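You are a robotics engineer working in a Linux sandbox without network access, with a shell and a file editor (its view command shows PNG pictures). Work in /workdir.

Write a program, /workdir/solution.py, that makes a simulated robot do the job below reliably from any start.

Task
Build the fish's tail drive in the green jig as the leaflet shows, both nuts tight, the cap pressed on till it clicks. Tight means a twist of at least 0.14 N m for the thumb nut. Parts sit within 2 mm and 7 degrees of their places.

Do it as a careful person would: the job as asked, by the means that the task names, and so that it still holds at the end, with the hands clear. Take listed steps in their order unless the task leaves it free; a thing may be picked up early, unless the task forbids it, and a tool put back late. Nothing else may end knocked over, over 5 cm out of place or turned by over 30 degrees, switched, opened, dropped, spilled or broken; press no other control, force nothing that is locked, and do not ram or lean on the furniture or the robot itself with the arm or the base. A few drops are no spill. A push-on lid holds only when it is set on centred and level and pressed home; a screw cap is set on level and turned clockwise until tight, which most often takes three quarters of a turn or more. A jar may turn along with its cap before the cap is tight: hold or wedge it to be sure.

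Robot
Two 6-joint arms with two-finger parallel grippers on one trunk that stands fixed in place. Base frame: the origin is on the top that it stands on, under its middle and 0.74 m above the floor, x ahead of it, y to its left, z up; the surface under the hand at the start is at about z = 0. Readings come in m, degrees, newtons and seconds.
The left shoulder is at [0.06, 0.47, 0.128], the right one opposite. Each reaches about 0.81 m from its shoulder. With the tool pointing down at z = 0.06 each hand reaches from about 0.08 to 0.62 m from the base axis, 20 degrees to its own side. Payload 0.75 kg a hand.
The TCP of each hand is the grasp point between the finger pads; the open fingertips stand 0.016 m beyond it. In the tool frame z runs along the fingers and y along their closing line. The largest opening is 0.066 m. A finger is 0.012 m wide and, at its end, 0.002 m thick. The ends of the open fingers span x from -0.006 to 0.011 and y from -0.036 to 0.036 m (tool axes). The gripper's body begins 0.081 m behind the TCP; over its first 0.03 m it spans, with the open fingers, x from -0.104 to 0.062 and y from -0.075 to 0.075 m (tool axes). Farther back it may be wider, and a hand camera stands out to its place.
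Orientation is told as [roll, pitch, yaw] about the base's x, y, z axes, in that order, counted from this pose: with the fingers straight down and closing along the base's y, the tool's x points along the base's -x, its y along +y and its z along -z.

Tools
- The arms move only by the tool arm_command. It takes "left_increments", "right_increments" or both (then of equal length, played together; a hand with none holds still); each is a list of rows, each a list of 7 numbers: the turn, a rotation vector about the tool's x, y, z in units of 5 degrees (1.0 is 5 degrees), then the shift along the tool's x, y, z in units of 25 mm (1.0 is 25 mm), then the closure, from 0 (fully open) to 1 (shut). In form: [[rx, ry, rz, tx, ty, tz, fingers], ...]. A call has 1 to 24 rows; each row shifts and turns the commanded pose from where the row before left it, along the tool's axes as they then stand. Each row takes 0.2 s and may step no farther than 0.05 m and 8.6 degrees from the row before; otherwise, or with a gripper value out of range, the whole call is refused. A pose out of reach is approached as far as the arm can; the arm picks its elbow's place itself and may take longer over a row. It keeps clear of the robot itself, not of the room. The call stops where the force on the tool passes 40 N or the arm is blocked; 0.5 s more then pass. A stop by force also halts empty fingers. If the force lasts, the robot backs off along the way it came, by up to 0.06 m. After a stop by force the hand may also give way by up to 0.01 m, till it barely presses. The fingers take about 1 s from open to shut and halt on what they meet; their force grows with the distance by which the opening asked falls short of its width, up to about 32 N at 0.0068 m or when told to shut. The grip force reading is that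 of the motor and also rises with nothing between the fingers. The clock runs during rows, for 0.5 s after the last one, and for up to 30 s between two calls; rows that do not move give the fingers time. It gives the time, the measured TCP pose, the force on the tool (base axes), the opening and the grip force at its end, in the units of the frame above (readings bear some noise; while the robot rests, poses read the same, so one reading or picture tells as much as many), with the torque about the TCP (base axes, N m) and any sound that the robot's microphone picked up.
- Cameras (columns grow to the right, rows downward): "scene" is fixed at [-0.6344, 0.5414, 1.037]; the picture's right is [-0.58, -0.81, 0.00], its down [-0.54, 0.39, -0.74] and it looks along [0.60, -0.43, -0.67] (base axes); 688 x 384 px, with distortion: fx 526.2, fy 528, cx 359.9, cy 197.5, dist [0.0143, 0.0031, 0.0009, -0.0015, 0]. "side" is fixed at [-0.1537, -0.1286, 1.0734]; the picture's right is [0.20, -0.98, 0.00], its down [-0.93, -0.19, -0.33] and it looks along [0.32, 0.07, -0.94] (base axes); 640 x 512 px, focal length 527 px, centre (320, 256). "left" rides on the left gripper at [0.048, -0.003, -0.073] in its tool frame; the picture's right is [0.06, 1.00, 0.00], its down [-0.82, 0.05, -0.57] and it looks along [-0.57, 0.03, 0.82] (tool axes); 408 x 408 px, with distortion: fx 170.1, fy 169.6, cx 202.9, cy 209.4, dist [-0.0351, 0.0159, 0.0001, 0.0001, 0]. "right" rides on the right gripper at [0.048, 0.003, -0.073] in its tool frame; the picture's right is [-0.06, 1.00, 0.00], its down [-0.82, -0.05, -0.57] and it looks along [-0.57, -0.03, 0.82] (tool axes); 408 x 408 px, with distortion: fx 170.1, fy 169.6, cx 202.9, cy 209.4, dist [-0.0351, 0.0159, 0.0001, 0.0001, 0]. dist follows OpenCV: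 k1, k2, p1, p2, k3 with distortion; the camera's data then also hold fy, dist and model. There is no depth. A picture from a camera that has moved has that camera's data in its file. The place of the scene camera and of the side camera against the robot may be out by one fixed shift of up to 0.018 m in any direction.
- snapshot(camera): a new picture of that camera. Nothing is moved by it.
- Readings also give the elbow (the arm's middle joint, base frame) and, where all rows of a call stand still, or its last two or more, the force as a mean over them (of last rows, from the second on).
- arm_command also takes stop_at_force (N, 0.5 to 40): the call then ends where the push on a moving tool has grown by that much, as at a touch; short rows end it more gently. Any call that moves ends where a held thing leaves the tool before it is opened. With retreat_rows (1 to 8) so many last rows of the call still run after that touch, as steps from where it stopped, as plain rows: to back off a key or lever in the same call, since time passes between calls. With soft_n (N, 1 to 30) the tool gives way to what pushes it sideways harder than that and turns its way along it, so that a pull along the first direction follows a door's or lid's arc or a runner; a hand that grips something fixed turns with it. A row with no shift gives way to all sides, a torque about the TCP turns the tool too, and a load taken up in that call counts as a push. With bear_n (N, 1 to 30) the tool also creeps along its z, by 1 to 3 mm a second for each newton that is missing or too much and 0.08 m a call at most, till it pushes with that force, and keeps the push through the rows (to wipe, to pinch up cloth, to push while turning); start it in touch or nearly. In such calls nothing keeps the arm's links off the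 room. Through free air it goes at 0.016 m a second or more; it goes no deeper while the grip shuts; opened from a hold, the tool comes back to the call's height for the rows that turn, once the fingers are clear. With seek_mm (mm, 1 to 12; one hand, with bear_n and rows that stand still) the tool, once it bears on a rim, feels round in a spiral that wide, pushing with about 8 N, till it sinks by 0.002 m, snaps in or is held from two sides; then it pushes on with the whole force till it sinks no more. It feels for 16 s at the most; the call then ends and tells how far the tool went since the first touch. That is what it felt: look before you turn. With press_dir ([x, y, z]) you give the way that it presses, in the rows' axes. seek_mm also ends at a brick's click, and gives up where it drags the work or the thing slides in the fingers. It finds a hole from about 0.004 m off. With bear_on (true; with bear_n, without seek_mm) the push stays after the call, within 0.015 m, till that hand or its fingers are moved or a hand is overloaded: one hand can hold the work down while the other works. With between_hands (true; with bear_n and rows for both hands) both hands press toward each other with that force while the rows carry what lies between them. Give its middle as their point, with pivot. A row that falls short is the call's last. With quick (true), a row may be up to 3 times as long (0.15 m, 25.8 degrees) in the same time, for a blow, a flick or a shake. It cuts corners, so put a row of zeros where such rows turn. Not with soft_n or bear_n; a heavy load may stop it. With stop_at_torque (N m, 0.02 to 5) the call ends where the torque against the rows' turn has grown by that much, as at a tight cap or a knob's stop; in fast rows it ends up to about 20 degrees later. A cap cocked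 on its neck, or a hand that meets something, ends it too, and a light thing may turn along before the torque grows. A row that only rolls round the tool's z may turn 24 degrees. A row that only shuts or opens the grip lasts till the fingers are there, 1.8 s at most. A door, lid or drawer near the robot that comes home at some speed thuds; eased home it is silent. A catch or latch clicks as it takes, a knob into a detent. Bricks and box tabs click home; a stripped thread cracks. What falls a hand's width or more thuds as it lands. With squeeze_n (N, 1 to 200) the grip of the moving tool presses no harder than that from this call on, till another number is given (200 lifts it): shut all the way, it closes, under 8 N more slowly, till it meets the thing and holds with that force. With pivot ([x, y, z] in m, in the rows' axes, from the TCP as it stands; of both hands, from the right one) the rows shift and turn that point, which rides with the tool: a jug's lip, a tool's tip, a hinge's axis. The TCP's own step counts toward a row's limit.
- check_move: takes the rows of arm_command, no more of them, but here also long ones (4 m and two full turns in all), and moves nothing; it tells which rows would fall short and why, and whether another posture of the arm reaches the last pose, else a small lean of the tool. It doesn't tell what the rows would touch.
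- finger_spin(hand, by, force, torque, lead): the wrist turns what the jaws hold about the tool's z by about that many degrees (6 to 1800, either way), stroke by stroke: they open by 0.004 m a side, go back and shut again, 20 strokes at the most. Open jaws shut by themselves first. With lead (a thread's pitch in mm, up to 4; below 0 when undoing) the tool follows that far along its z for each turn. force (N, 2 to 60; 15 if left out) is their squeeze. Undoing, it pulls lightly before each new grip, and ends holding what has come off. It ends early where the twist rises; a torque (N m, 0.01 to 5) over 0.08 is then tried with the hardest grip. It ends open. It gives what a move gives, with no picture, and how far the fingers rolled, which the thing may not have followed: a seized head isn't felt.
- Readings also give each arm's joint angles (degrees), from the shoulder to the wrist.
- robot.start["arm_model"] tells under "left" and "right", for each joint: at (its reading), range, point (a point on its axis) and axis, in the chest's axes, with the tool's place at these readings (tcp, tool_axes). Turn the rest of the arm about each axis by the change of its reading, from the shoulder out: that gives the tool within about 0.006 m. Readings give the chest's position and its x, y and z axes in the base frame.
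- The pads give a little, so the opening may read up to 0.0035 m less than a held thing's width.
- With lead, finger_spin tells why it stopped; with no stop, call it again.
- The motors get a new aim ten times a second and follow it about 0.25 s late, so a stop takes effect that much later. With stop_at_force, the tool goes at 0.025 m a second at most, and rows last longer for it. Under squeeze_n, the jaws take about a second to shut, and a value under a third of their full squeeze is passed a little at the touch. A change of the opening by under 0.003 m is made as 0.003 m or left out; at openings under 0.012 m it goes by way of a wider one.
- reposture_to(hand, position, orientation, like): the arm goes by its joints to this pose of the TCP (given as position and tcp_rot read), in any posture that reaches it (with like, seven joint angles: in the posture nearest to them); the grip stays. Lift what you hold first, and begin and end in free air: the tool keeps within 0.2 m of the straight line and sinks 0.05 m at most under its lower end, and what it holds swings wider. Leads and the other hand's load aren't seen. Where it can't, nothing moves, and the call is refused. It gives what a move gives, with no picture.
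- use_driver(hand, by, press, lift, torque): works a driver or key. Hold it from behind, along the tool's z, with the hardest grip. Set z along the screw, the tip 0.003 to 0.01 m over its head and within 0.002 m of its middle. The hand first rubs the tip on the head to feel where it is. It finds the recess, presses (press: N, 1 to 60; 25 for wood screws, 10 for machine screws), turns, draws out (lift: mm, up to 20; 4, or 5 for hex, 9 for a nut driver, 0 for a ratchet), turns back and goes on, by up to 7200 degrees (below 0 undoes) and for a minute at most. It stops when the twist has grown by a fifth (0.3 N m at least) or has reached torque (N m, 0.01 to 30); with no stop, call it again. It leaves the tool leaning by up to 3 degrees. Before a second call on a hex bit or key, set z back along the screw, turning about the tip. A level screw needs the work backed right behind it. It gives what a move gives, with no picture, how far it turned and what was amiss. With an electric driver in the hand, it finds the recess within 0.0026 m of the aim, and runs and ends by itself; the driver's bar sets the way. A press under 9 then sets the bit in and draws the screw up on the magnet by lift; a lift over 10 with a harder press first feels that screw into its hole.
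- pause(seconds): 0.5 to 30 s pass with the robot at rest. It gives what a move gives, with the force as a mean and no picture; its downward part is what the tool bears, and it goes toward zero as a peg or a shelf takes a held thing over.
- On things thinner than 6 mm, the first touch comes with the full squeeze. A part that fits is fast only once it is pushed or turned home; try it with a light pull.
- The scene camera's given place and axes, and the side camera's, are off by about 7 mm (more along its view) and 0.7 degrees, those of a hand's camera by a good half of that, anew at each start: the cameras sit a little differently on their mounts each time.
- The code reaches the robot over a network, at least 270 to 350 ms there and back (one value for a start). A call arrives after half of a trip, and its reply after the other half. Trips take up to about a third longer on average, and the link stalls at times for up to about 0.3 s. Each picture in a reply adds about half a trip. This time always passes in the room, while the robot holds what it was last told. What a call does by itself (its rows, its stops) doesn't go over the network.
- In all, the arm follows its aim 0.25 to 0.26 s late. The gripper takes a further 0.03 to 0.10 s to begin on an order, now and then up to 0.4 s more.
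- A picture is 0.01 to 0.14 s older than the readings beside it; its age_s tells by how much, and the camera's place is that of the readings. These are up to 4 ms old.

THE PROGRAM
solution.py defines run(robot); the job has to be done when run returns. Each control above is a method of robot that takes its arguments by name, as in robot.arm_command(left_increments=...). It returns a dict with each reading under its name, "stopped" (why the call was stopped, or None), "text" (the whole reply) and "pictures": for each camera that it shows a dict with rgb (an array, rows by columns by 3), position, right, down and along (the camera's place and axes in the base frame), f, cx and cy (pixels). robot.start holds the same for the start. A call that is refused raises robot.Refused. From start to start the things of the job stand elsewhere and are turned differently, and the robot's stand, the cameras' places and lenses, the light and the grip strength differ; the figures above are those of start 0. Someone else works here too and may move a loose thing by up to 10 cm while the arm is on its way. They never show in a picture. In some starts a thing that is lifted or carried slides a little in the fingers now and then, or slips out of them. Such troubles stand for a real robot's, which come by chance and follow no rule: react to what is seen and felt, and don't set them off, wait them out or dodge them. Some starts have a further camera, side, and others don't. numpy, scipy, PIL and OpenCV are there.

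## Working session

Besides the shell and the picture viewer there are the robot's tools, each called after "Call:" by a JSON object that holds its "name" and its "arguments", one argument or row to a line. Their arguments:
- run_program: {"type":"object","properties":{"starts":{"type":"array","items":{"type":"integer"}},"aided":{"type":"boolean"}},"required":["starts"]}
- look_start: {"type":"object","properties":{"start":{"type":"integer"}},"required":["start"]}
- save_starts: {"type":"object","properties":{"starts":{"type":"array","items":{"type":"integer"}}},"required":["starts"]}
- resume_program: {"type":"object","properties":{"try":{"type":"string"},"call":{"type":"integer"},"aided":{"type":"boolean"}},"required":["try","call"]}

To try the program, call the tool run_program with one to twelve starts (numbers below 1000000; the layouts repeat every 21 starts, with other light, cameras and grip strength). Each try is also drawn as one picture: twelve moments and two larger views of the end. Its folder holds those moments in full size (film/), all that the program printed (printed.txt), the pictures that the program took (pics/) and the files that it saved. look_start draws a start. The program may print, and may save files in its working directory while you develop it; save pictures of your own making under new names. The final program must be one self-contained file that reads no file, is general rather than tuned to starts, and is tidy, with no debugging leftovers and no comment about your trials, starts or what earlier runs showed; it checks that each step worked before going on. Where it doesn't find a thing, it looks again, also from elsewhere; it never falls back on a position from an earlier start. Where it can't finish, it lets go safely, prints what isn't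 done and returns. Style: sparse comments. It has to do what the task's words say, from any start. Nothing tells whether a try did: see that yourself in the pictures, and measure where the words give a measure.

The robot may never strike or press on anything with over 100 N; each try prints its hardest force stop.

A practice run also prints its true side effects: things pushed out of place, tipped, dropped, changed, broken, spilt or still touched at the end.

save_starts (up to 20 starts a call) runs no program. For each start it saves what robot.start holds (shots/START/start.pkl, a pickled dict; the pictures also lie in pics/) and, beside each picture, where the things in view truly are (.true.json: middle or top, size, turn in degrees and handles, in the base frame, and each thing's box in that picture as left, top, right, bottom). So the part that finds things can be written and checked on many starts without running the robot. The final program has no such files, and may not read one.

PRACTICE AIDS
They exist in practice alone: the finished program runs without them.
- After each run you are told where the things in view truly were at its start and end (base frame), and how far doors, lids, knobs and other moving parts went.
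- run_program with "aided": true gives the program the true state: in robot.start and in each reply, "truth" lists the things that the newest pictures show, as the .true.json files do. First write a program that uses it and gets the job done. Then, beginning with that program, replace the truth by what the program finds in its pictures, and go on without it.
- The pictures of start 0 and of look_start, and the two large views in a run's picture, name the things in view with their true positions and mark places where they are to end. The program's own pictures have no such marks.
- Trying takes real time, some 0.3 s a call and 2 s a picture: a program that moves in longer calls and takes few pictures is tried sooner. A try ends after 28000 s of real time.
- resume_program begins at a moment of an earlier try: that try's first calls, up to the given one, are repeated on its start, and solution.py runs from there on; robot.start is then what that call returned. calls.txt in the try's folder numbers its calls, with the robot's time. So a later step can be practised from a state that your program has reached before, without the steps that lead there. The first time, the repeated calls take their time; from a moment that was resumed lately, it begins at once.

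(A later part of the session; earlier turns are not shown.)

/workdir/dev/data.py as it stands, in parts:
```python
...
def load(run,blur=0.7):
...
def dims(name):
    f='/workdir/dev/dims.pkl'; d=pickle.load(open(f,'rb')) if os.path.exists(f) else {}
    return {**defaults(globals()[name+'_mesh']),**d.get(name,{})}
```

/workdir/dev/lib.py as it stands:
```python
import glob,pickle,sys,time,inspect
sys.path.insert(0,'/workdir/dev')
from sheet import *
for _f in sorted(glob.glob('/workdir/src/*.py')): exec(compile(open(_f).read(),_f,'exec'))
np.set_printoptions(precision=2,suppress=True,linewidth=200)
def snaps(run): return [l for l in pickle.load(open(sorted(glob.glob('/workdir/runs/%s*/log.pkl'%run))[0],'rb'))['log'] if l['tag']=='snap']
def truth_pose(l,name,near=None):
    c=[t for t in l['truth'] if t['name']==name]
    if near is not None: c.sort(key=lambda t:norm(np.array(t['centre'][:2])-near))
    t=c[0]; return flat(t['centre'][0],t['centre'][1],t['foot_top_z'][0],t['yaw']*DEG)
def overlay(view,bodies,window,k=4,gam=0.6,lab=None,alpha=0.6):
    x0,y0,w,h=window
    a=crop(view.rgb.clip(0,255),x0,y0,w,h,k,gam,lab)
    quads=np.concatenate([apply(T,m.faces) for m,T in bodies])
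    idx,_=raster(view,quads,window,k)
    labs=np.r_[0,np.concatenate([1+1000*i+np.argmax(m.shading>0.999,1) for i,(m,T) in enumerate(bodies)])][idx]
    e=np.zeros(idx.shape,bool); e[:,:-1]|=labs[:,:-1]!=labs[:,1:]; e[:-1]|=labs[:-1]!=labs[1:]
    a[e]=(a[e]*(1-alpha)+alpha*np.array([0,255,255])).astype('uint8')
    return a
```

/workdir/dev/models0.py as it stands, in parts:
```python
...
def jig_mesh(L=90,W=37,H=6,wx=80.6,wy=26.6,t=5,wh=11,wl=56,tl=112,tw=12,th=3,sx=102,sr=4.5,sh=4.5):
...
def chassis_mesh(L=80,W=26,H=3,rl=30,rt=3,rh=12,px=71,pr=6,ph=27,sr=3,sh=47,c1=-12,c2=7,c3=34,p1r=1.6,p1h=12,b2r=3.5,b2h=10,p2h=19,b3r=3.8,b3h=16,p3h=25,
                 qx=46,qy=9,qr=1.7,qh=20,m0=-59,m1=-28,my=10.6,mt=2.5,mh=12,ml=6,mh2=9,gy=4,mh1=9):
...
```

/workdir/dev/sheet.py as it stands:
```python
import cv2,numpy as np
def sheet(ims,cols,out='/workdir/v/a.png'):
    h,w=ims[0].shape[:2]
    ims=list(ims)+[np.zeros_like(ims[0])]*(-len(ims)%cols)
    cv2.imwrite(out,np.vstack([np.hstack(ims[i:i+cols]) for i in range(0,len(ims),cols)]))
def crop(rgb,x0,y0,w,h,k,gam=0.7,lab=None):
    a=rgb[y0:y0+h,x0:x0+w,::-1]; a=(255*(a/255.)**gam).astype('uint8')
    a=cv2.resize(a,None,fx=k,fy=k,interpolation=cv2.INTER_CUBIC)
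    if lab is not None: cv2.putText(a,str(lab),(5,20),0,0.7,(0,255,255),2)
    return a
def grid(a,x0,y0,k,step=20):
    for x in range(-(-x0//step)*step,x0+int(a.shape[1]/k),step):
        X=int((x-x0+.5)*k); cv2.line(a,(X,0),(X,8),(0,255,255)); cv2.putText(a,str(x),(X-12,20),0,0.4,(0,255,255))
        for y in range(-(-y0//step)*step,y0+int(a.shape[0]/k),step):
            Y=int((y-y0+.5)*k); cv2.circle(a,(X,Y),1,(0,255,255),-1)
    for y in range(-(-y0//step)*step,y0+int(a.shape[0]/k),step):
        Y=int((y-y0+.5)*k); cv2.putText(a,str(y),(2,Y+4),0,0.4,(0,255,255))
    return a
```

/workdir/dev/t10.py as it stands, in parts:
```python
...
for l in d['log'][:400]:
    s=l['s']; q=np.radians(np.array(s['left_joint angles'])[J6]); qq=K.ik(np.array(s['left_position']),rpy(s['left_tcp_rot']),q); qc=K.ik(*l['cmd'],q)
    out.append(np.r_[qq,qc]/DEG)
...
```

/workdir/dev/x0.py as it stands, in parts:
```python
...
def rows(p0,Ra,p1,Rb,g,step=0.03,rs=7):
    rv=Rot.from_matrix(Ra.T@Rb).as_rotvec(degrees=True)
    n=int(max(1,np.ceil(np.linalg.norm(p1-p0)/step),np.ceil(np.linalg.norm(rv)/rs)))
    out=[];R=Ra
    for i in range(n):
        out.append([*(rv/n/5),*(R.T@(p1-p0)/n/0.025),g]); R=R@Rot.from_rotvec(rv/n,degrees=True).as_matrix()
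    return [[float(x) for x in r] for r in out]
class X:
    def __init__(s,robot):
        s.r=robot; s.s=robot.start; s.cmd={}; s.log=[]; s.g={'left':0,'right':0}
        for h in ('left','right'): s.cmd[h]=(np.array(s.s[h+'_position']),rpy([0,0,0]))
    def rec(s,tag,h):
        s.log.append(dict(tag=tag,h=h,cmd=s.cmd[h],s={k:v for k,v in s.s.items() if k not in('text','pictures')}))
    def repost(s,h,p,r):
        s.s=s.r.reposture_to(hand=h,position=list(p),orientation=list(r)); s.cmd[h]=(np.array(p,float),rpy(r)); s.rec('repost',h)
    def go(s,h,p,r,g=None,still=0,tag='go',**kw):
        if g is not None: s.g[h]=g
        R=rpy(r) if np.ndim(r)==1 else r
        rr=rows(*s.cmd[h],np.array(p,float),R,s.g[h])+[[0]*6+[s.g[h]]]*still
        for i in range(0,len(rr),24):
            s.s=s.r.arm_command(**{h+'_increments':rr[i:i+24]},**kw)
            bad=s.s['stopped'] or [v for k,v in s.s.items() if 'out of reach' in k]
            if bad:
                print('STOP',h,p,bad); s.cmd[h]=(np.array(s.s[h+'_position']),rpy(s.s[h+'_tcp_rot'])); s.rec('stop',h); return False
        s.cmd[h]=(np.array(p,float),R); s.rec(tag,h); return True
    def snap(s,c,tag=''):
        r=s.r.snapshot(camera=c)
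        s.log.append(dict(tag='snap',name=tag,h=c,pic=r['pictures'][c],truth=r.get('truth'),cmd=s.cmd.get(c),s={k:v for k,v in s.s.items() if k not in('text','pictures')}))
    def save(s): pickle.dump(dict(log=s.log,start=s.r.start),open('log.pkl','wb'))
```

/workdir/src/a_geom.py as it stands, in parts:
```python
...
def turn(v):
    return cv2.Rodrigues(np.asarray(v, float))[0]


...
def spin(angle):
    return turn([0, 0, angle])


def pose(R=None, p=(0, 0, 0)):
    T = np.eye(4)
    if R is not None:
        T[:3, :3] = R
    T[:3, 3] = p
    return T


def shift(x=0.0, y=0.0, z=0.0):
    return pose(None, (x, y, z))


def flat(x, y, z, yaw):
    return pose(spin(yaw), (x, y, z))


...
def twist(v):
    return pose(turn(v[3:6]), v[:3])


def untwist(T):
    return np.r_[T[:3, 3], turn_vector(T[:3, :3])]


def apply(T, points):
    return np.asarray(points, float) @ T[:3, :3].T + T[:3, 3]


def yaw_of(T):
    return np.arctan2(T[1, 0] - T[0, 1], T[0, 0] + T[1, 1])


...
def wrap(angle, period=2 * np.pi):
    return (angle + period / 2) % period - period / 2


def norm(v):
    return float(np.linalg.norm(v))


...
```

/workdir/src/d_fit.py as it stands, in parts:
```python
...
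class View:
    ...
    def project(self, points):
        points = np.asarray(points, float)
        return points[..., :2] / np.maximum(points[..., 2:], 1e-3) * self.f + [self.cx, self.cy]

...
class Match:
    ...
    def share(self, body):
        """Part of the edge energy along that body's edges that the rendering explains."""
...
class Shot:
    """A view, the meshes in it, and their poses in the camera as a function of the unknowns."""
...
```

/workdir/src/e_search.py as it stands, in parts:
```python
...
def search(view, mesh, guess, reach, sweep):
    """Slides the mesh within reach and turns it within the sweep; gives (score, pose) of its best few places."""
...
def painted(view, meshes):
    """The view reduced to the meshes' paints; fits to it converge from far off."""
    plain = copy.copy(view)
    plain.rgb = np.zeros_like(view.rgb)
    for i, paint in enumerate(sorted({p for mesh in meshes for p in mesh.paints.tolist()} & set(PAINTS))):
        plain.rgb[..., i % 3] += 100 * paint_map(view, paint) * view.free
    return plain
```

```bash
cd /workdir; cat > src/f_chain.py <<'E'


# ---------------------------------------------------------------- kinematics

JOINTS = [0, 1, 3, 4, 5, 6]


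def pointing_down(position, yaw):
    return pose(spin(yaw) @ DOWN, position)


def heading(T):
    return yaw_of(T[:3, :3] @ DOWN)


class Chain:
    def __init__(self, model, chest):
        self.rest = np.array(model['at'])[JOINTS] * DEG
        self.limits = np.array(model['range'])[JOINTS].T * DEG
        self.points = np.array(model['point'])[JOINTS] + [0, 0, chest[2]]
        self.axes = np.array(model['axis'])[JOINTS]
        self.axes /= np.linalg.norm(self.axes, axis=1)[:, None]
        u, _, vt = np.linalg.svd(np.array(model['tool_axes']).T)
        self.end = pose(u @ vt, np.add(model['tcp'], [0, 0, chest[2]]))
        self.base = self.points[1]

    def links(self, q):
        """The tool's pose, and the direction and a point of each joint's axis."""
        R, t, axes, points = np.eye(3), np.zeros(3), [], []
        for axis, point, angle in zip(self.axes, self.points, q - self.rest):
            axes.append(R @ axis)
            points.append(R @ point + t)
            R = R @ turn(axis * angle)
            t = points[-1] - R @ point
        return pose(R, t) @ self.end, np.array(axes), np.array(points)

    def tool(self, q):
        return self.links(q)[0]

    def torques(self, q):
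        """Gravity's torque on each joint."""
        T, axes, points = self.links(q)
        masses = [(1, 0.8, 0.3 * points[1] + 0.7 * points[2]), (2, 0.35, 0.5 * (points[2] + points[3])),
                  (3, 0.4, 0.5 * (points[3] + points[4])), (4, 0.8, 0.6 * points[4] + 0.4 * T[:3, 3])]
        levers = np.array([sum((m * (c - points[j]) for link, m, c in masses if link >= j), np.zeros(3))
                           for j in range(6)])
        return 9.81 * (axes[:, 1] * levers[:, 0] - axes[:, 0] * levers[:, 1])

    def refine(self, goal, q):
        q = np.array(q, float)
        for _ in range(30):
            T, axes, points = self.links(q)
            error = np.r_[goal[:3, 3] - T[:3, 3], cv2.Rodrigues(goal[:3, :3] @ T[:3, :3].T)[0].ravel()]
            if norm(error) < 2e-5:
                return q
            J = np.vstack([np.cross(axes, T[:3, 3] - points).T, axes.T])
            step = np.linalg.solve(J.T @ J + 1e-7 * np.eye(6), J.T @ error)
            q += step * min(1, 0.5 / np.abs(step).max())
        return None

    def solve(self, goal, margin=3 * DEG):
        """Joint angles for a pose with the elbow up and the wrist bent down, or None."""
        wrist = goal[:3, 3] - norm(self.end[:3, 3] - self.points[4]) * goal[:3, 2] - self.base
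        if norm(wrist) > norm(self.points[2] - self.base) + norm(self.points[4] - self.points[2]) - 0.008:
            return None
        q = np.array([-np.arctan2(wrist[1], wrist[0]), 0.2, 1.4, 0, 1.54, 0])
        x_axis = self.tool(q)[:3, :3].T @ goal[:3, 0]
        q[5] = np.arctan2(x_axis[1], x_axis[0])
        q = self.refine(goal, q)
        if q is None:
            return None
        q[5] = wrap(q[5])
        return q if self.allows(q, margin) and q[4] > 15 * DEG else None

    def allows(self, q, margin=2 * DEG):
        return bool(np.all(q > self.limits[0] + margin) and np.all(q < self.limits[1] - margin))
E
cat > dev/t11.py <<'E'
exec(open('/workdir/dev/lib.py').read())
st=pickle.load(open('/workdir/shots/4/start.pkl','rb'))
for h,s in (('left',1),('right',-1)):
    K=Chain(st['arm_model'][h],st['chest position'])
    for p,y in (((.17,0,.05),0),((.17,0,.05),90),((.17,0,.05),-90),((.17,0,.05),180),((.17,-.1*s,.05),0),((.22,.46*s,.02),0),((.4,.3*s,.25),0)):
        t=time.time(); q=K.solve(pointing_down(p,y*DEG)); t=time.time()-t
        print(h,p,y,None if q is None else (q/DEG,K.torques(q)),'%.4f'%t)
E
python dev/t11.py
```

```text
left (0.17, 0, 0.05) 0 (array([76.82, 30.27, 80.74,  0.04, 69.01, 76.75]), array([ 0.  ,  7.63,  3.43,  0.  , -0.  ,  0.  ])) 0.0016
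left (0.17, 0, 0.05) 90 (array([ 76.82,  30.25,  80.76,   0.  ,  68.94, 166.77]), array([0.  , 7.63, 3.43, 0.  , 0.  , 0.  ])) 0.0006
left (0.17, 0, 0.05) -90 (array([ 76.82,  30.27,  80.73,  -0.02,  69.05, -13.22]), array([ 0.  ,  7.63,  3.43,  0.  , -0.  , -0.  ])) 0.0015
left (0.17, 0, 0.05) 180 (array([  76.83,   30.26,   80.75,   -0.06,   68.99, -103.2 ]), array([ 0.  ,  7.63,  3.43,  0.  , -0.  ,  0.  ])) 0.0011
left (0.17, -0.1, 0.05) 0 (array([79.07, 55.29, 34.77,  0.04, 89.95, 79.02]), array([ 0.  ,  9.49,  3.68,  0.  , -0.  ,  0.  ])) 0.0014
left (0.22, 0.46, 0.02) 0 (array([  3.56, -21.48, 155.75,  -0.  ,  45.78,   3.51]), array([ 0.  ,  1.51,  2.63,  0.  , -0.  ,  0.  ])) 0.0009
left (0.4, 0.3, 0.25) 0 (array([26.56,  4.21, 80.68,  0.02, 95.16, 26.51]), array([ 0.  ,  5.35,  3.66,  0.  , -0.  ,  0.  ])) 0.0006
right (0.17, 0, 0.05) 0 (array([76.82, 30.27, 80.72,  0.05, 69.02, 76.76]), array([ 0.  ,  7.63,  3.43, -0.  , -0.  ,  0.  ])) 0.0022
right (0.17, 0, 0.05) 90 (array([ 76.82,  30.26,  80.73,  -0.01,  69.05, -13.21]), array([ 0.  ,  7.63,  3.43,  0.  , -0.  ,  0.  ])) 0.0020
right (0.17, 0, 0.05) -90 (array([ 76.82,  30.26,  80.74,   0.01,  68.95, 166.77]), array([ 0.  ,  7.63,  3.43, -0.  ,  0.  ,  0.  ])) 0.0018
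right (0.17, 0, 0.05) 180 (array([  76.82,   30.25,   80.74,   -0.05,   68.99, -103.2 ]), array([ 0.  ,  7.63,  3.43,  0.  ,  0.  , -0.  ])) 0.0018
right (0.17, 0.1, 0.05) 0 (array([79.07, 55.27, 34.79,  0.04, 89.94, 79.03]), array([ 0.  ,  9.49,  3.68, -0.  , -0.  ,  0.  ])) 0.0020
right (0.22, -0.46, 0.02) 0 (array([  3.57, -21.48, 155.73,   0.  ,  45.79,   3.53]), array([ 0.  ,  1.51,  2.63,  0.  , -0.  ,  0.  ])) 0.0008
right (0.4, -0.3, 0.25) 0 (array([26.56,  4.2 , 80.67,  0.02, 95.16, 26.52]), array([ 0.  ,  5.35,  3.66,  0.  , -0.  ,  0.  ])) 0.0008
```

```bash
cd /workdir; python - <<'E'
s=open('src/f_chain.py').read()
s=s.replace("q = np.array([-np.arctan2(wrist[1], wrist[0]), 0.2, 1.4, 0, 1.54, 0])","q = np.array([np.arctan2(wrist[1], wrist[0]) * self.axes[0, 2], 0.2, 1.4, 0, 1.54, 0])")
s=s.replace("q[5] = np.arctan2(x_axis[1], x_axis[0])","q[5] = np.arctan2(x_axis[1], x_axis[0]) * (self.axes[5] @ self.end[:3, 2])")
open('src/f_chain.py','w').write(s)
E
python dev/t11.py | tail -3
cat > solution.py <<'E'
import sys; sys.path.insert(0,'/workdir/dev')
exec(open('/workdir/dev/lib.py').read())
from x0 import X, rpy, rows
def run(robot):
    x=X(robot); st=robot.start; rng=np.random.default_rng(1)
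    tr={t['name']:t for t in st['truth']}
    fin=np.array(tr['tail fin']['centre'][:2]) if 'tail fin' in tr else np.array([.25,-.3])
    K={h:Chain(st['arm_model'][h],st['chest position']) for h in ('left','right')}
    def qnow(h): return np.array(x.s[h+'_joint angles'])[JOINTS]*DEG
    def jmove(h,q0,q1,tag='j'):
        n=int(max(2,np.abs(q1-q0).max()/(3.5*DEG),1))
        n=min(n,max(2,int(np.abs(q1-q0)[:5].max()/(3*DEG)),int(np.abs(q1-q0)[5]/(5*DEG))))
        rr=[];p,R=x.cmd[h]
        for k in range(1,n+1):
            T=K[h].tool(q0+(q1-q0)*k/n); rr+=rows(p,R,T[:3,3],T[:3,:3],0,0.045,8.4); p,R=T[:3,3],T[:3,:3]
        for i in range(0,len(rr),24):
            x.s=robot.arm_command(**{h+'_increments':rr[i:i+24]})
            bad=x.s['stopped'] or [v for k,v in x.s.items() if 'out of reach' in k]
            if bad:
                print('STOP',h,bad); return False
        x.cmd[h]=(p,R); x.rec(tag,h); x.log[-1]['q']=q1; x.log[-1]['q0']=q0; return True
    park={'left':((.25,.47,.26),0),'right':((.25,-.47,.26),0)}
    for h in K: x.repost(h,np.add(st[h+'_position'],[0,0,.02]),(0,0,0))
    for h in K: x.repost(h,park[h][0],(0,0,0))
    for h,s in (('left',1),('right',-1)):
        q=K[h].solve(pointing_down(*park[h])); home=q.copy(); n=0; low=False
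        poses=[]
        while len(poses)<30:
            near=len(poses)>=12
            p=np.array([rng.uniform(.14,.24),rng.uniform(-.04,.1),rng.uniform(.11,.16)]) if near else np.array([rng.uniform(.12,.33),s*rng.uniform(.05,.33),rng.uniform(.22,.27)])
            T=pointing_down(p,rng.uniform(-np.pi,np.pi)); aim=np.array([.175,.04,0])
            if near: T=T@pose(turn(np.r_[rng.normal(size=2)*.12*(len(poses)%2),0]))
            else:
                d=T[:3,:3].T@(aim-p); d/=norm(d); ax=np.cross([-.2,0,.98],d); T=T@pose(turn(ax*.8))
            qq=K[h].solve(T,8*DEG)
            if qq is None: continue
            c=apply(inv(T@pose(turn([0,-35*DEG,0]),(.048,0,-.073))),aim)
            if not(-.05<c[0]/c[2]<.8 and abs(c[1]/c[2])<.6): continue
            poses.append(qq)
        poses=sorted(poses[:12],key=lambda q:q[5])+[K[h].solve(pointing_down((.2,.04,.2),0))]+sorted(poses[12:],key=lambda q:-q[5])+[K[h].solve(pointing_down((.2,.04,.24),0)),home]
        for qq in poses:
            if not jmove(h,q,qq):
                x.repost(h,(.22,.1*s,.24),(0,0,0)); q=K[h].solve(pointing_down((.22,.1*s,.24),0)); continue
            q=qq; x.s=robot.pause(seconds=0.5); x.snap(h)
    x.save()
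E
```

```text
right (0.17, 0.1, 0.05) 0 (array([79.07, 55.27, 34.78,  0.04, 89.94, 79.03]), array([ 0.  ,  9.49,  3.68, -0.  , -0.  ,  0.  ])) 0.0008
right (0.22, -0.46, 0.02) 0 (array([  3.57, -21.48, 155.73,   0.  ,  45.79,   3.53]), array([ 0.  ,  1.51,  2.63,  0.  , -0.  ,  0.  ])) 0.0008
right (0.4, -0.3, 0.25) 0 (array([26.56,  4.2 , 80.67,  0.02, 95.16, 26.52]), array([ 0.  ,  5.35,  3.66,  0.  , -0.  ,  0.  ])) 0.0006
```

Call:
{"name": "run_program", "arguments": {
  "starts": [4,25],
  "aided": true
}}

```text
start 4: the program crashed; ended at 307 s after 200 calls; force stops 0; side effects: none; picture: runs/010_start4/film.png
truly, at the start (base frame, m): drive chassis middle [0.125, 0.258, 0.024], turned -125.0 degrees; drive motor middle [0.349, 0.408, 0.008], turned 70.0 degrees; crown gear middle [0.225, 0.255, 0.008], turned 63.0 degrees; middle gear middle [0.216, 0.433, 0.008], turned 66.0 degrees; sector gear middle [0.338, 0.046, 0.017], turned -20.0 degrees; gear bridge middle [0.03, -0.198, 0.015], turned -123.0 degrees; fin arm middle [0.247, -0.109, 0.011], turned 71.0 degrees; tail fin middle [0.19, -0.265, 0.095], turned 29.0 degrees; thumb nut middle [0.254, 0.013, 0.008], turned -12.0 degrees; thumb nut middle [0.33, -0.194, 0.008], turned -132.0 degrees; shaft cap middle [0.068, -0.343, 0.007], turned 45.0 degrees; leaflet middle [0.494, 0.081, 0.133], turned -95.0 degrees; fin stand middle [0.19, -0.265, 0.012], turned -61.0 degrees; bridge rest middle [0.029, -0.2, 0.006], turned -123.0 degrees
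truly, at the end (base frame, m): drive chassis middle [0.125, 0.258, 0.024], turned -125.0 degrees; drive motor middle [0.349, 0.408, 0.008], turned 70.0 degrees; crown gear middle [0.225, 0.255, 0.008], turned 63.0 degrees; middle gear middle [0.216, 0.433, 0.008], turned 66.0 degrees; sector gear middle [0.338, 0.046, 0.017], turned -20.0 degrees; gear bridge middle [0.03, -0.198, 0.015], turned -123.0 degrees; fin arm middle [0.247, -0.109, 0.011], turned 71.0 degrees; tail fin middle [0.19, -0.265, 0.095], turned 29.0 degrees; thumb nut middle [0.254, 0.013, 0.008], turned -12.0 degrees; thumb nut middle [0.33, -0.194, 0.008], turned -132.0 degrees; shaft cap middle [0.068, -0.343, 0.007], turned 45.0 degrees; leaflet middle [0.494, 0.081, 0.133], turned -95.0 degrees; fin stand middle [0.19, -0.265, 0.012], turned -61.0 degrees; bridge rest middle [0.029, -0.2, 0.006], turned -123.0 degrees
Traceback (most recent call last):
  File "solution.py", line 42, in run
    if not jmove(h,q,qq):
           ~~~~~^^^^^^^^
  File "solution.py", line 11, in jmove
    n=int(max(2,np.abs(q1-q0).max()/(3.5*DEG),1))
                       ~~^~~
TypeError: unsupported operand type(s) for -: 'NoneType' and 'float'

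start 25: the program crashed; ended at 304 s after 200 calls; force stops 0; side effects: none; picture: runs/010_start25/film.png
truly, at the start (base frame, m): drive chassis middle [0.125, 0.258, 0.024], turned -125.0 degrees; drive motor middle [0.349, 0.408, 0.008], turned 70.0 degrees; crown gear middle [0.225, 0.255, 0.008], turned 63.0 degrees; middle gear middle [0.216, 0.433, 0.008], turned 66.0 degrees; sector gear middle [0.338, 0.046, 0.017], turned -20.0 degrees; gear bridge middle [0.03, -0.198, 0.015], turned -123.0 degrees; fin arm middle [0.247, -0.109, 0.011], turned 71.0 degrees; tail fin middle [0.19, -0.265, 0.095], turned 29.0 degrees; thumb nut middle [0.254, 0.013, 0.008], turned -12.0 degrees; thumb nut middle [0.33, -0.194, 0.008], turned -132.0 degrees; shaft cap middle [0.068, -0.343, 0.007], turned 45.0 degrees; leaflet middle [0.494, 0.081, 0.133], turned -95.0 degrees; fin stand middle [0.19, -0.265, 0.012], turned -61.0 degrees; bridge rest middle [0.029, -0.2, 0.006], turned -123.0 degrees
truly, at the end (base frame, m): drive chassis middle [0.125, 0.258, 0.024], turned -125.0 degrees; drive motor middle [0.349, 0.408, 0.008], turned 70.0 degrees; crown gear middle [0.225, 0.255, 0.008], turned 63.0 degrees; middle gear middle [0.216, 0.433, 0.008], turned 66.0 degrees; sector gear middle [0.338, 0.046, 0.017], turned -20.0 degrees; gear bridge middle [0.03, -0.198, 0.015], turned -123.0 degrees; fin arm middle [0.247, -0.109, 0.011], turned 71.0 degrees; tail fin middle [0.19, -0.265, 0.095], turned 29.0 degrees; thumb nut middle [0.254, 0.013, 0.008], turned -12.0 degrees; thumb nut middle [0.33, -0.194, 0.008], turned -132.0 degrees; shaft cap middle [0.068, -0.343, 0.007], turned 45.0 degrees; leaflet middle [0.494, 0.081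, 0.133], turned -95.0 degrees; fin stand middle [0.19, -0.265, 0.012], turned -61.0 degrees; bridge rest middle [0.029, -0.2, 0.006], turned -123.0 degrees
Traceback (most recent call last):
  File "solution.py", line 42, in run
    if not jmove(h,q,qq):
           ~~~~~^^^^^^^^
  File "solution.py", line 11, in jmove
    n=int(max(2,np.abs(q1-q0).max()/(3.5*DEG),1))
                       ~~^~~
TypeError: unsupported operand type(s) for -: 'NoneType' and 'float'
```

```bash
cd /workdir; sed -i 's/pointing_down((.2,.04,.24),0)/pointing_down((.2,.04,.18),0)),K[h].solve(pointing_down((.25,s*.08,.24),0)/; s/pointing_down((.2,.04,.2),0)/pointing_down((.2,.04,.17),0)/; s/            if not jmove(h,q,qq):/            if qq is None: continue\n            x.save()\n            if not jmove(h,q,qq):/' solution.py; sed -i 's/^            x.save()$//' solution.py; grep -n "poses=sorted" solution.py
```

```text
40:        poses=sorted(poses[:12],key=lambda q:q[5])+[K[h].solve(pointing_down((.2,.04,.17),0))]+sorted(poses[12:],key=lambda q:-q[5])+[K[h].solve(pointing_down((.2,.04,.18),0)),K[h].solve(pointing_down((.25,s*.08,.24),0)),home]
```

Call:
{"name": "run_program", "arguments": {
  "starts": [4,25,46],
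  "aided": true
}}

```text
start 4: the program ran to its end; ended at 331 s after 212 calls; force stops 0; side effects: none; picture: runs/011_start4/film.png
truly, at the start (base frame, m): drive chassis middle [0.125, 0.258, 0.024], turned -125.0 degrees; drive motor middle [0.349, 0.408, 0.008], turned 70.0 degrees; crown gear middle [0.225, 0.255, 0.008], turned 63.0 degrees; middle gear middle [0.216, 0.433, 0.008], turned 66.0 degrees; sector gear middle [0.338, 0.046, 0.017], turned -20.0 degrees; gear bridge middle [0.03, -0.198, 0.015], turned -123.0 degrees; fin arm middle [0.247, -0.109, 0.011], turned 71.0 degrees; tail fin middle [0.19, -0.265, 0.095], turned 29.0 degrees; thumb nut middle [0.254, 0.013, 0.008], turned -12.0 degrees; thumb nut middle [0.33, -0.194, 0.008], turned -132.0 degrees; shaft cap middle [0.068, -0.343, 0.007], turned 45.0 degrees; leaflet middle [0.494, 0.081, 0.133], turned -95.0 degrees; fin stand middle [0.19, -0.265, 0.012], turned -61.0 degrees; bridge rest middle [0.029, -0.2, 0.006], turned -123.0 degrees
truly, at the end (base frame, m): drive chassis middle [0.125, 0.258, 0.024], turned -125.0 degrees; drive motor middle [0.349, 0.408, 0.008], turned 70.0 degrees; crown gear middle [0.225, 0.255, 0.008], turned 63.0 degrees; middle gear middle [0.216, 0.433, 0.008], turned 66.0 degrees; sector gear middle [0.338, 0.046, 0.017], turned -20.0 degrees; gear bridge middle [0.03, -0.198, 0.015], turned -123.0 degrees; fin arm middle [0.247, -0.109, 0.011], turned 71.0 degrees; tail fin middle [0.19, -0.265, 0.095], turned 29.0 degrees; thumb nut middle [0.254, 0.013, 0.008], turned -12.0 degrees; thumb nut middle [0.33, -0.194, 0.008], turned -132.0 degrees; shaft cap middle [0.068, -0.343, 0.007], turned 45.0 degrees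; fin stand middle [0.19, -0.265, 0.012], turned -61.0 degrees; bridge rest middle [0.029, -0.2, 0.006], turned -123.0 degrees

start 25: the program ran to its end; ended at 328 s after 212 calls; force stops 0; side effects: none; picture: runs/011_start25/film.png
truly, at the start (base frame, m): drive chassis middle [0.125, 0.258, 0.024], turned -125.0 degrees; drive motor middle [0.349, 0.408, 0.008], turned 70.0 degrees; crown gear middle [0.225, 0.255, 0.008], turned 63.0 degrees; middle gear middle [0.216, 0.433, 0.008], turned 66.0 degrees; sector gear middle [0.338, 0.046, 0.017], turned -20.0 degrees; gear bridge middle [0.03, -0.198, 0.015], turned -123.0 degrees; fin arm middle [0.247, -0.109, 0.011], turned 71.0 degrees; tail fin middle [0.19, -0.265, 0.095], turned 29.0 degrees; thumb nut middle [0.254, 0.013, 0.008], turned -12.0 degrees; thumb nut middle [0.33, -0.194, 0.008], turned -132.0 degrees; shaft cap middle [0.068, -0.343, 0.007], turned 45.0 degrees; leaflet middle [0.494, 0.081, 0.133], turned -95.0 degrees; fin stand middle [0.19, -0.265, 0.012], turned -61.0 degrees; bridge rest middle [0.029, -0.2, 0.006], turned -123.0 degrees
truly, at the end (base frame, m): drive chassis middle [0.125, 0.258, 0.024], turned -125.0 degrees; drive motor middle [0.349, 0.408, 0.008], turned 70.0 degrees; crown gear middle [0.225, 0.255, 0.008], turned 63.0 degrees; middle gear middle [0.216, 0.433, 0.008], turned 66.0 degrees; sector gear middle [0.338, 0.046, 0.017], turned -20.0 degrees; gear bridge middle [0.03, -0.198, 0.015], turned -123.0 degrees; fin arm middle [0.247, -0.109, 0.011], turned 71.0 degrees; tail fin middle [0.19, -0.265, 0.095], turned 29.0 degrees; thumb nut middle [0.254, 0.013, 0.008], turned -12.0 degrees; thumb nut middle [0.33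, -0.194, 0.008], turned -132.0 degrees; shaft cap middle [0.068, -0.343, 0.007], turned 45.0 degrees; fin stand middle [0.19, -0.265, 0.012], turned -61.0 degrees; bridge rest middle [0.029, -0.2, 0.006], turned -123.0 degrees

start 46: the program ran to its end; ended at 346 s after 212 calls; force stops 0; side effects: none; picture: runs/011_start46/film.png
truly, at the start (base frame, m): drive chassis middle [0.125, 0.258, 0.024], turned -125.0 degrees; drive motor middle [0.349, 0.408, 0.008], turned 70.0 degrees; crown gear middle [0.225, 0.255, 0.008], turned 63.0 degrees; middle gear middle [0.216, 0.433, 0.008], turned 66.0 degrees; sector gear middle [0.338, 0.046, 0.017], turned -20.0 degrees; gear bridge middle [0.03, -0.198, 0.015], turned -123.0 degrees; fin arm middle [0.247, -0.109, 0.011], turned 71.0 degrees; tail fin middle [0.19, -0.265, 0.095], turned 29.0 degrees; thumb nut middle [0.254, 0.013, 0.008], turned -12.0 degrees; thumb nut middle [0.33, -0.194, 0.008], turned -132.0 degrees; shaft cap middle [0.068, -0.343, 0.007], turned 45.0 degrees; leaflet middle [0.494, 0.081, 0.133], turned -95.0 degrees; fin stand middle [0.19, -0.265, 0.012], turned -61.0 degrees; bridge rest middle [0.029, -0.2, 0.006], turned -123.0 degrees
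truly, at the end (base frame, m): drive chassis middle [0.125, 0.258, 0.024], turned -125.0 degrees; drive motor middle [0.349, 0.408, 0.008], turned 70.0 degrees; crown gear middle [0.225, 0.255, 0.008], turned 63.0 degrees; middle gear middle [0.216, 0.433, 0.008], turned 66.0 degrees; sector gear middle [0.338, 0.046, 0.017], turned -20.0 degrees; gear bridge middle [0.03, -0.198, 0.015], turned -123.0 degrees; fin arm middle [0.247, -0.109, 0.011], turned 71.0 degrees; tail fin middle [0.19, -0.265, 0.095], turned 29.0 degrees; thumb nut middle [0.254, 0.013, 0.008], turned -12.0 degrees; thumb nut middle [0.33, -0.194, 0.008], turned -132.0 degrees; shaft cap middle [0.068, -0.343, 0.007], turned 45.0 degrees; fin stand middle [0.19, -0.265, 0.012], turned -61.0 degrees; bridge rest middle [0.029, -0.2, 0.006], turned -123.0 degrees
```

```bash
cd /workdir; cat > dev/c1.py <<'E'
exec(open('/workdir/dev/data.py').read())
m=jig_mesh(**dims('jig')); ch=chassis_mesh(**dims('chassis'))
for run in sys.argv[1:]:
    S=load(run); out=[]
    for l in S:
        v=l['v']; r={}
        for nm,me,g,sw in (('jig',m,flat(.175,.04,0,90*DEG),48*DEG),('chassis',ch,truth_pose(l,'drive chassis'),24*DEG)):
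            c=apply(inv(v.pose),g[:3,3]); uv=v.project(c).astype(int)
            if c[2]<.03 or norm(c)>.36 or uv.min()<15 or uv.max()>392 or not v.free[uv[1],uv[0]]: continue
            sc,T=search(v,me,g,.04,sw)[0]; T0=inv(v.pose)@T
            sh=Shot(painted(v,[me]),[me]+FINGERS,lambda x:[T0@twist(x)]+[T for _,T in l['fingers']])
            sg=[.01]*3+[.06]*3; k=np.clip(.15/norm(c),.4,1)
            x,H=fit([sh],sg,None,(max(int(12*k),2),max(int(6*k),2))); sh.view=v; x,H=fit([sh],sg,x,(3,2,1))
            r[nm]=(T0@twist(x),H,sh.last.share(0),sc)
        out.append(dict(h=l['h'],s=l['s'],given=v.given,M=l['M'],tool=v.pose@inv(l['M']),r=r))
    print(run,[round(o['r']['jig'][2],2) for o in out if 'jig' in o['r']])
    pickle.dump(out,open('/workdir/dev/cal_%s.pkl'%run,'wb'))
E
export OMP_NUM_THREADS=1 OPENBLAS_NUM_THREADS=1; (python dev/c1.py 011_start4 011_start46 & python dev/c1.py 011_start25; wait)
```

```text
011_start25 right (1.4331793785095215, array([-0.  ,  0.  ,  0.  ,  0.  , -0.01,  0.  ]))
011_start25 left (1.468760907649994, array([ 0.  , -0.  ,  0.  ,  0.01, -0.  , -0.01]))
011_start25 [0.88, 0.81, 0.68, 0.74, 0.67, 0.8, 0.68, 0.66, 0.76, 0.77, 0.76, 0.67, 0.54, 0.63, 0.66, 0.75, 0.8, 0.69, 0.74, 0.64, 0.83, 0.74, 0.67, 0.74, 0.67, 0.62, 0.65, 0.76, 0.73, 0.7, 0.72, 0.62, 0.66, 0.62, 0.7, 0.61, 0.64, 0.65, 0.21, 0.71, 0.62, 0.76, 0.76, 0.65, 0.57]
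011_start4 right (1.4858620166778564, array([-0.  , -0.  ,  0.  ,  0.01, -0.  ,  0.  ]))
011_start4 left (1.2977036237716675, array([-0.  ,  0.  , -0.  , -0.  ,  0.01,  0.01]))
011_start4 [0.84, 0.71, 0.68, 0.71, 0.62, 0.74, 0.65, 0.67, 0.71, 0.69, 0.73, 0.63, 0.53, 0.62, 0.63, 0.7, 0.73, 0.65, 0.74, 0.52, 0.81, 0.68, 0.65, 0.71, 0.66, 0.7, 0.8, 0.77, 0.71, 0.75, 0.67, 0.73, 0.65, 0.73, 0.65, 0.67, 0.69, 0.32, 0.75, 0.66, 0.76, 0.77, 0.7, 0.59]
011_start46 right (1.554079830646515, array([ 0.,  0., -0.,  0.,  0.,  0.]))
011_start46 left (1.4550423622131348, array([ 0., -0., -0., -0.,  0.,  0.]))
011_start46 [0.79, 0.69, 0.71, 0.63, 0.75, 0.67, 0.69, 0.75, 0.73, 0.77, 0.67, 0.53, 0.63, 0.6, 0.72, 0.75, 0.67, 0.77, 0.63, 0.82, 0.71, 0.66, 0.76, 0.72, 0.75, 0.84, 0.85, 0.8, 0.81, 0.73, 0.77, 0.67, 0.71, 0.66, 0.69, 0.71, 0.76, 0.72, 0.66, 0.75, 0.79, 0.74, 0.65]
```

```bash
cd /workdir; cat > dev/c2.py <<'E'
exec(open('/workdir/dev/data.py').read())
from scipy.optimize import least_squares
def prep(run):
    O=pickle.load(open('/workdir/dev/cal_%s.pkl'%run,'rb')); D=pickle.load(open('/workdir/runs/%s/log.pkl'%run,'rb')); st=D['start']
    K={h:Chain(st['arm_model'][h],st['chest position']) for h in ('left','right')}
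    moves=[D['log'][i-1] for i,l in enumerate(D['log']) if l['tag']=='snap']
    for o,mv in zip(O,moves):
        k=K[o['h']]; o['q']=k.refine(o['tool'],np.array(o['s'][o['h']+'_joint angles'])[JOINTS]*DEG); o['tau']=k.torques(o['q']); o['qc']=mv['q']; o['dir']=np.sign(mv['q']-mv['q0']); o['dq']=mv['q']-mv['q0']
    return O,K
def solve(O,K,use,show=False):
    obs=[(o,nm) for o in O for nm in o['r'] if o['r'][nm][2]>.5]
    sg=dict(off=np.full(6,3*DEG),sag=np.array([0,.3,.3,1,1,0])*DEG,mount=np.r_[[.001]*3,[.3*DEG]*3],back=np.full(6,.3*DEG),base=np.r_[[.003]*3,[.5*DEG]*2,0],sgn=np.array([0,1,1,1,1,0])*.5*DEG,gain=np.full(6,.01),sin=np.full(6,.5*DEG),cos=np.full(6,.5*DEG))
    def unpack(x):
        P={h:{k:np.zeros(6) for k in sg} for h in K}; i=7
        for h in K:
            for k in use: P[h][k]=x[i:i+6]*sg[k]; i+=6
        return P
    def res(x,raw=False):
        P=unpack(x); W={'jig':flat(.175+x[0]*.01,.04+x[1]*.01,0,90*DEG+x[2]*.05),'chassis':flat(.125+x[3]*.0003,.258+x[4]*.0003,0,-125*DEG+x[5]*.005)}; r=[]
        for o,nm in obs:
            p=P[o['h']]; q=o['q']+p['off']+p['sag']*o['tau']+p['back']*o['dir']+p['sgn']*np.tanh(o['tau']/.1)+p['gain']*o['q']+p['sin']*np.sin(o['q'])+p['cos']*np.cos(o['q']); b=K[o['h']].base
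            C=shift(*b)@twist(p['base'])@shift(*-b)@K[o['h']].tool(q)@twist(p['mount'])@o['M']
            T,H=o['r'][nm][:2]; T=T.copy(); T[:3,3]*=1+(x[6]*.005 if nm=='jig' else 0)
            e=untwist(inv(T)@inv(C)@W[nm])
            if raw: r.append(e); continue
            r.append(np.linalg.solve(np.linalg.cholesky(4*np.linalg.inv(H)+np.diag(np.r_[[.0003]*3,[.1*DEG]*3]**2)),e))
        return np.array(r) if raw else np.r_[np.concatenate(r),x]
    o=least_squares(res,np.zeros(7+12*len(use)),loss='soft_l1'); r=res(o.x,True)
    near=np.array([norm(a['r'][nm][0][:3,3])<.27 and nm=='jig' for a,nm in obs])
    print(use,'cost %.0f'%o.cost,'rms near',np.sqrt((r[near]**2).mean(0))*([1e3]*3+[1/DEG]*3),'far',np.sqrt((r[~near]**2).mean(0))*([1e3]*3+[1/DEG]*3),'jig',o.x[[0,1]]*10+[175,40],o.x[2]*.05/DEG,'scale',o.x[6]*.005*100)
    if show:
        for h,p in unpack(o.x).items():
            for k in use: print('   ',h,k,p[k]*(([1e3]*3+[1/DEG]*3) if k in('mount','base') else 100 if k=='gain' else 1/DEG))
if __name__=='__main__':
  for run in ('011_start4','011_start25','011_start46'):
    O,K=prep(run); print(run)
    solve(O,K,['off']); solve(O,K,['off','sag','mount'],True); solve(O,K,['off','sag','mount','back','base','sgn'],True); solve(O,K,['off','sag','mount','back','sin','cos'],True)
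E
export OMP_NUM_THREADS=1 OPENBLAS_NUM_THREADS=1; time python dev/c2.py
```

```text
011_start4
['off'] cost 426 rms near [1.45 1.57 2.56 0.5  0.51 0.24] far [1.45 1.55 2.17 0.35 0.32 0.14] jig [169.41  47.64] -0.09529956295820921 scale 1.6046739138814028
['off', 'sag', 'mount'] cost 171 rms near [0.58 0.88 2.46 0.53 0.49 0.23] far [0.98 0.57 1.27 0.36 0.32 0.14] jig [167.92  48.79] -0.17729717858458557 scale 0.35817305980059544
    left off [ 0.04 -0.56  0.65  1.08 -1.91  4.09]
    left sag [-0.    0.05 -0.09  0.59  1.17  0.  ]
    left mount [-1.31  1.11  1.74  0.16 -0.1  -0.02]
    right off [ 1.26  1.12 -0.33 -3.7  -0.79 -0.97]
    right sag [-0.   -0.07 -0.13 -0.21 -0.35  0.  ]
    right mount [-1.62  1.11 -0.61  0.   -0.15 -0.01]
['off', 'sag', 'mount', 'back', 'base', 'sgn'] cost 144 rms near [0.56 0.87 2.45 0.47 0.49 0.23] far [0.93 0.5  1.32 0.33 0.27 0.13] jig [164.86  49.54] -0.07817326090516469 scale 0.391278992264645
    left off [-0.16 -0.24  0.72  1.09 -1.87  3.99]
    left sag [ 0.    0.05 -0.12  0.38  1.16 -0.  ]
    left mount [-1.35  1.13  0.07  0.16 -0.06 -0.02]
    left back [ 0.    0.01  0.01  0.    0.   -0.01]
    left base [-4.79  0.24 -2.39 -0.39 -0.28  0.  ]
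    left sgn [ 0.    0.03  0.02  0.03 -0.1  -0.  ]
    right off [ 1.27  0.13 -0.09 -3.85 -0.83 -1.03]
    right sag [ 0.   -0.01 -0.03  0.01  0.    0.  ]
    right mount [-1.55  1.11 -0.07  0.   -0.17 -0.01]
    right back [-0.01  0.    0.01 -0.    0.01  0.02]
    right base [-2.75  3.19 -0.55  0.03  0.23  0.  ]
    right sgn [-0.    0.   -0.    0.03 -0.02  0.  ]
['off', 'sag', 'mount', 'back', 'sin', 'cos'] cost 160 rms near [0.57 0.84 2.42 0.55 0.48 0.23] far [0.9  0.51 1.35 0.36 0.32 0.12] jig [167.85  48.75] -0.16183693898115217 scale 0.47118781624544626
    left off [ 0.14 -0.67  1.1   1.27 -1.95  4.11]
    left sag [-0.    0.05 -0.12  0.57  1.08  0.  ]
    left mount [-1.25  1.09  0.88  0.16 -0.1  -0.02]
    left back [0.   0.   0.   0.   0.01 0.02]
    left sin [-0.15  0.17 -0.2  -0.09 -0.08 -0.03]
    left cos [ 0.08  0.04 -0.17 -0.16 -0.18 -0.02]
    right off [ 1.27  0.88 -0.63 -3.65 -0.68 -0.94]
    right sag [ 0.   -0.03 -0.13 -0.09 -0.05 -0.  ]
    right mount [-1.47  1.1  -0.91 -0.   -0.19 -0.01]
    right back [-0.01  0.01  0.01 -0.    0.01  0.01]
    right sin [-0.01  0.03  0.34  0.04 -0.04  0.05]
    right cos [ 0.08 -0.07 -0.11 -0.09 -0.29 -0.06]
011_start25
['off'] cost 389 rms near [1.05 1.12 2.25 0.47 0.6  0.29] far [4.73 2.25 2.3  0.57 0.79 0.95] jig [170.08  47.69] -0.16016792540240024 scale 0.7771294154506466
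['off', 'sag', 'mount'] cost 265 rms near [0.56 0.82 2.19 0.45 0.61 0.28] far [4.65 2.11 2.05 0.53 0.78 0.93] jig [168.52  48.63] -0.14772374795754237 scale 0.33285921277719266
    left off [ 0.07 -0.49  0.76  1.03 -1.88  4.07]
    left sag [-0.    0.05 -0.13  0.6   1.13 -0.  ]
    left mount [-0.94  0.9   1.95  0.16 -0.07 -0.02]
    right off [ 1.27  0.86 -0.68 -3.64 -0.89 -1.07]
    right sag [ 0.   -0.06  0.02 -0.01 -0.4  -0.  ]
    right mount [-0.41  0.59  0.11 -0.06  0.02 -0.01]
['off', 'sag', 'mount', 'back', 'base', 'sgn'] cost 240 rms near [0.57 0.82 2.2  0.42 0.6  0.28] far [4.69 2.11 2.   0.5  0.73 0.92] jig [164.98  49.59] -0.04576761746163237 scale 0.36245066230667966
    left off [-0.15 -0.05  0.42  1.07 -1.84  3.94]
    left sag [ 0.    0.04 -0.07  0.8   0.85  0.  ]
    left mount [-0.96  0.89  0.69  0.15 -0.05 -0.02]
    left back [ 0.    0.01  0.02  0.01 -0.   -0.03]
    left base [-5.44  0.86 -1.64 -0.27 -0.25 -0.  ]
    left sgn [ 0.    0.    0.01 -0.07 -0.05  0.  ]
    right off [ 1.31  0.06 -0.21 -3.78 -0.81 -1.11]
    right sag [-0.   -0.01 -0.01  0.17 -0.4   0.  ]
    right mount [-0.35  0.61  0.24 -0.06  0.02 -0.01]
    right back [-0.    0.    0.01  0.01  0.01  0.02]
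    right base [-2.99  2.82 -1.38  0.06  0.26  0.  ]
    right sgn [ 0.    0.   -0.01  0.02  0.02  0.  ]
['off', 'sag', 'mount', 'back', 'sin', 'cos'] cost 255 rms near [0.54 0.77 2.15 0.45 0.6  0.26] far [4.6  2.11 2.03 0.53 0.77 0.91] jig [168.32  48.53] -0.17655230186542772 scale 0.3645532254891638
    left off [-0.32 -0.31  0.68  1.   -1.99  4.09]
    left sag [-0.    0.06 -0.09  0.56  1.09  0.  ]
    left mount [-0.92  0.93  1.22  0.18 -0.08 -0.02]
    left back [ 0.   -0.    0.02  0.01  0.02 -0.03]
    left sin [ 0.36  0.04  0.04 -0.02  0.   -0.07]
    left cos [ 0.31 -0.23 -0.06  0.02 -0.14  0.01]
    right off [ 1.26  1.02 -0.52 -3.6  -0.81 -1.02]
    right sag [ 0.   -0.05 -0.05  0.   -0.04 -0.  ]
    right mount [-0.32  0.59 -0.25 -0.07  0.   -0.01]
    right back [-0.    0.01  0.01  0.01  0.    0.01]
    right sin [-0.    0.01  0.18 -0.03 -0.07  0.06]
    right cos [ 0.12 -0.25 -0.09 -0.04 -0.34 -0.03]
011_start46
['off'] cost 396 rms near [1.23 1.58 2.59 0.48 0.58 0.27] far [1.38 1.86 1.52 0.38 0.25 0.09] jig [168.73  48.86] -0.4165909267398683 scale 1.602080687699912
['off', 'sag', 'mount'] cost 183 rms near [0.69 1.   2.49 0.44 0.55 0.26] far [0.57 0.4  0.54 0.35 0.18 0.06] jig [169.07  49.43] -0.14960286960979668 scale 0.3221442877911306
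    left off [-0.05 -0.31  0.1   1.06 -1.8   4.07]
    left sag [-0.    0.04  0.02  0.53  0.88 -0.  ]
    left mount [-1.51  0.23  1.64  0.08 -0.08 -0.02]
    right off [ 1.17  0.54 -0.26 -3.66 -0.98 -1.16]
    right sag [ 0.   -0.03 -0.03 -0.33 -0.41  0.  ]
    right mount [-1.34 -0.62  0.25 -0.04 -0.21 -0.01]
['off', 'sag', 'mount', 'back', 'base', 'sgn'] cost 159 rms near [0.68 1.03 2.47 0.38 0.56 0.26] far [0.5  0.4  0.56 0.33 0.19 0.06] jig [165.13  49.63] -0.06437967399464162 scale 0.3320954856530443
    left off [-0.26 -0.08  0.05  1.06 -1.74  3.96]
    left sag [-0.    0.03  0.02  0.52  0.8   0.  ]
    left mount [-1.54  0.25  0.41  0.05 -0.05 -0.02]
    left back [ 0.01  0.02  0.02 -0.01 -0.    0.  ]
    left base [-5.62 -0.26 -1.78 -0.24 -0.19  0.  ]
    left sgn [-0.    0.06  0.   -0.02 -0.07 -0.  ]
    right off [ 1.19  0.02  0.04 -3.84 -0.89 -1.22]
    right sag [-0.   -0.   -0.05  0.1   0.07 -0.  ]
    right mount [-1.29 -0.61 -0.02 -0.05 -0.21 -0.01]
    right back [-0.01  0.01  0.    0.01  0.01  0.  ]
    right base [-3.78  1.61 -1.69  0.09  0.27  0.  ]
    right sgn [-0.    0.    0.    0.01 -0.02  0.  ]
['off', 'sag', 'mount', 'back', 'sin', 'cos'] cost 172 rms near [0.66 0.98 2.43 0.44 0.55 0.25] far [0.58 0.37 0.57 0.35 0.18 0.06] jig [168.9   49.37] -0.16628673827215856 scale 0.3293009292486213
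    left off [-0.34 -0.28  0.19  1.24 -1.94  4.11]
    left sag [-0.    0.03  0.06  0.46  0.75  0.  ]
    left mount [-1.5   0.26  0.56  0.07 -0.09 -0.02]
    left back [ 0.01  0.02  0.02 -0.01 -0.    0.01]
    left sin [ 0.21  0.1  -0.08 -0.02 -0.02 -0.05]
    left cos [ 0.37  0.01 -0.07 -0.18 -0.24 -0.  ]
    right off [ 1.14  0.74 -0.06 -3.62 -0.97 -1.12]
    right sag [ 0.   -0.05 -0.08 -0.04  0.12  0.  ]
    right mount [-1.31 -0.58 -0.31 -0.05 -0.22 -0.01]
    right back [-0.01  0.01  0.01  0.02  0.01 -0.  ]
    right sin [ 0.02  0.06  0.15  0.01 -0.11  0.02]
    right cos [ 0.05 -0.18 -0.05 -0.04 -0.37 -0.07]
real	2m23.346s
user	2m22.267s
sys	0m0.142s
```

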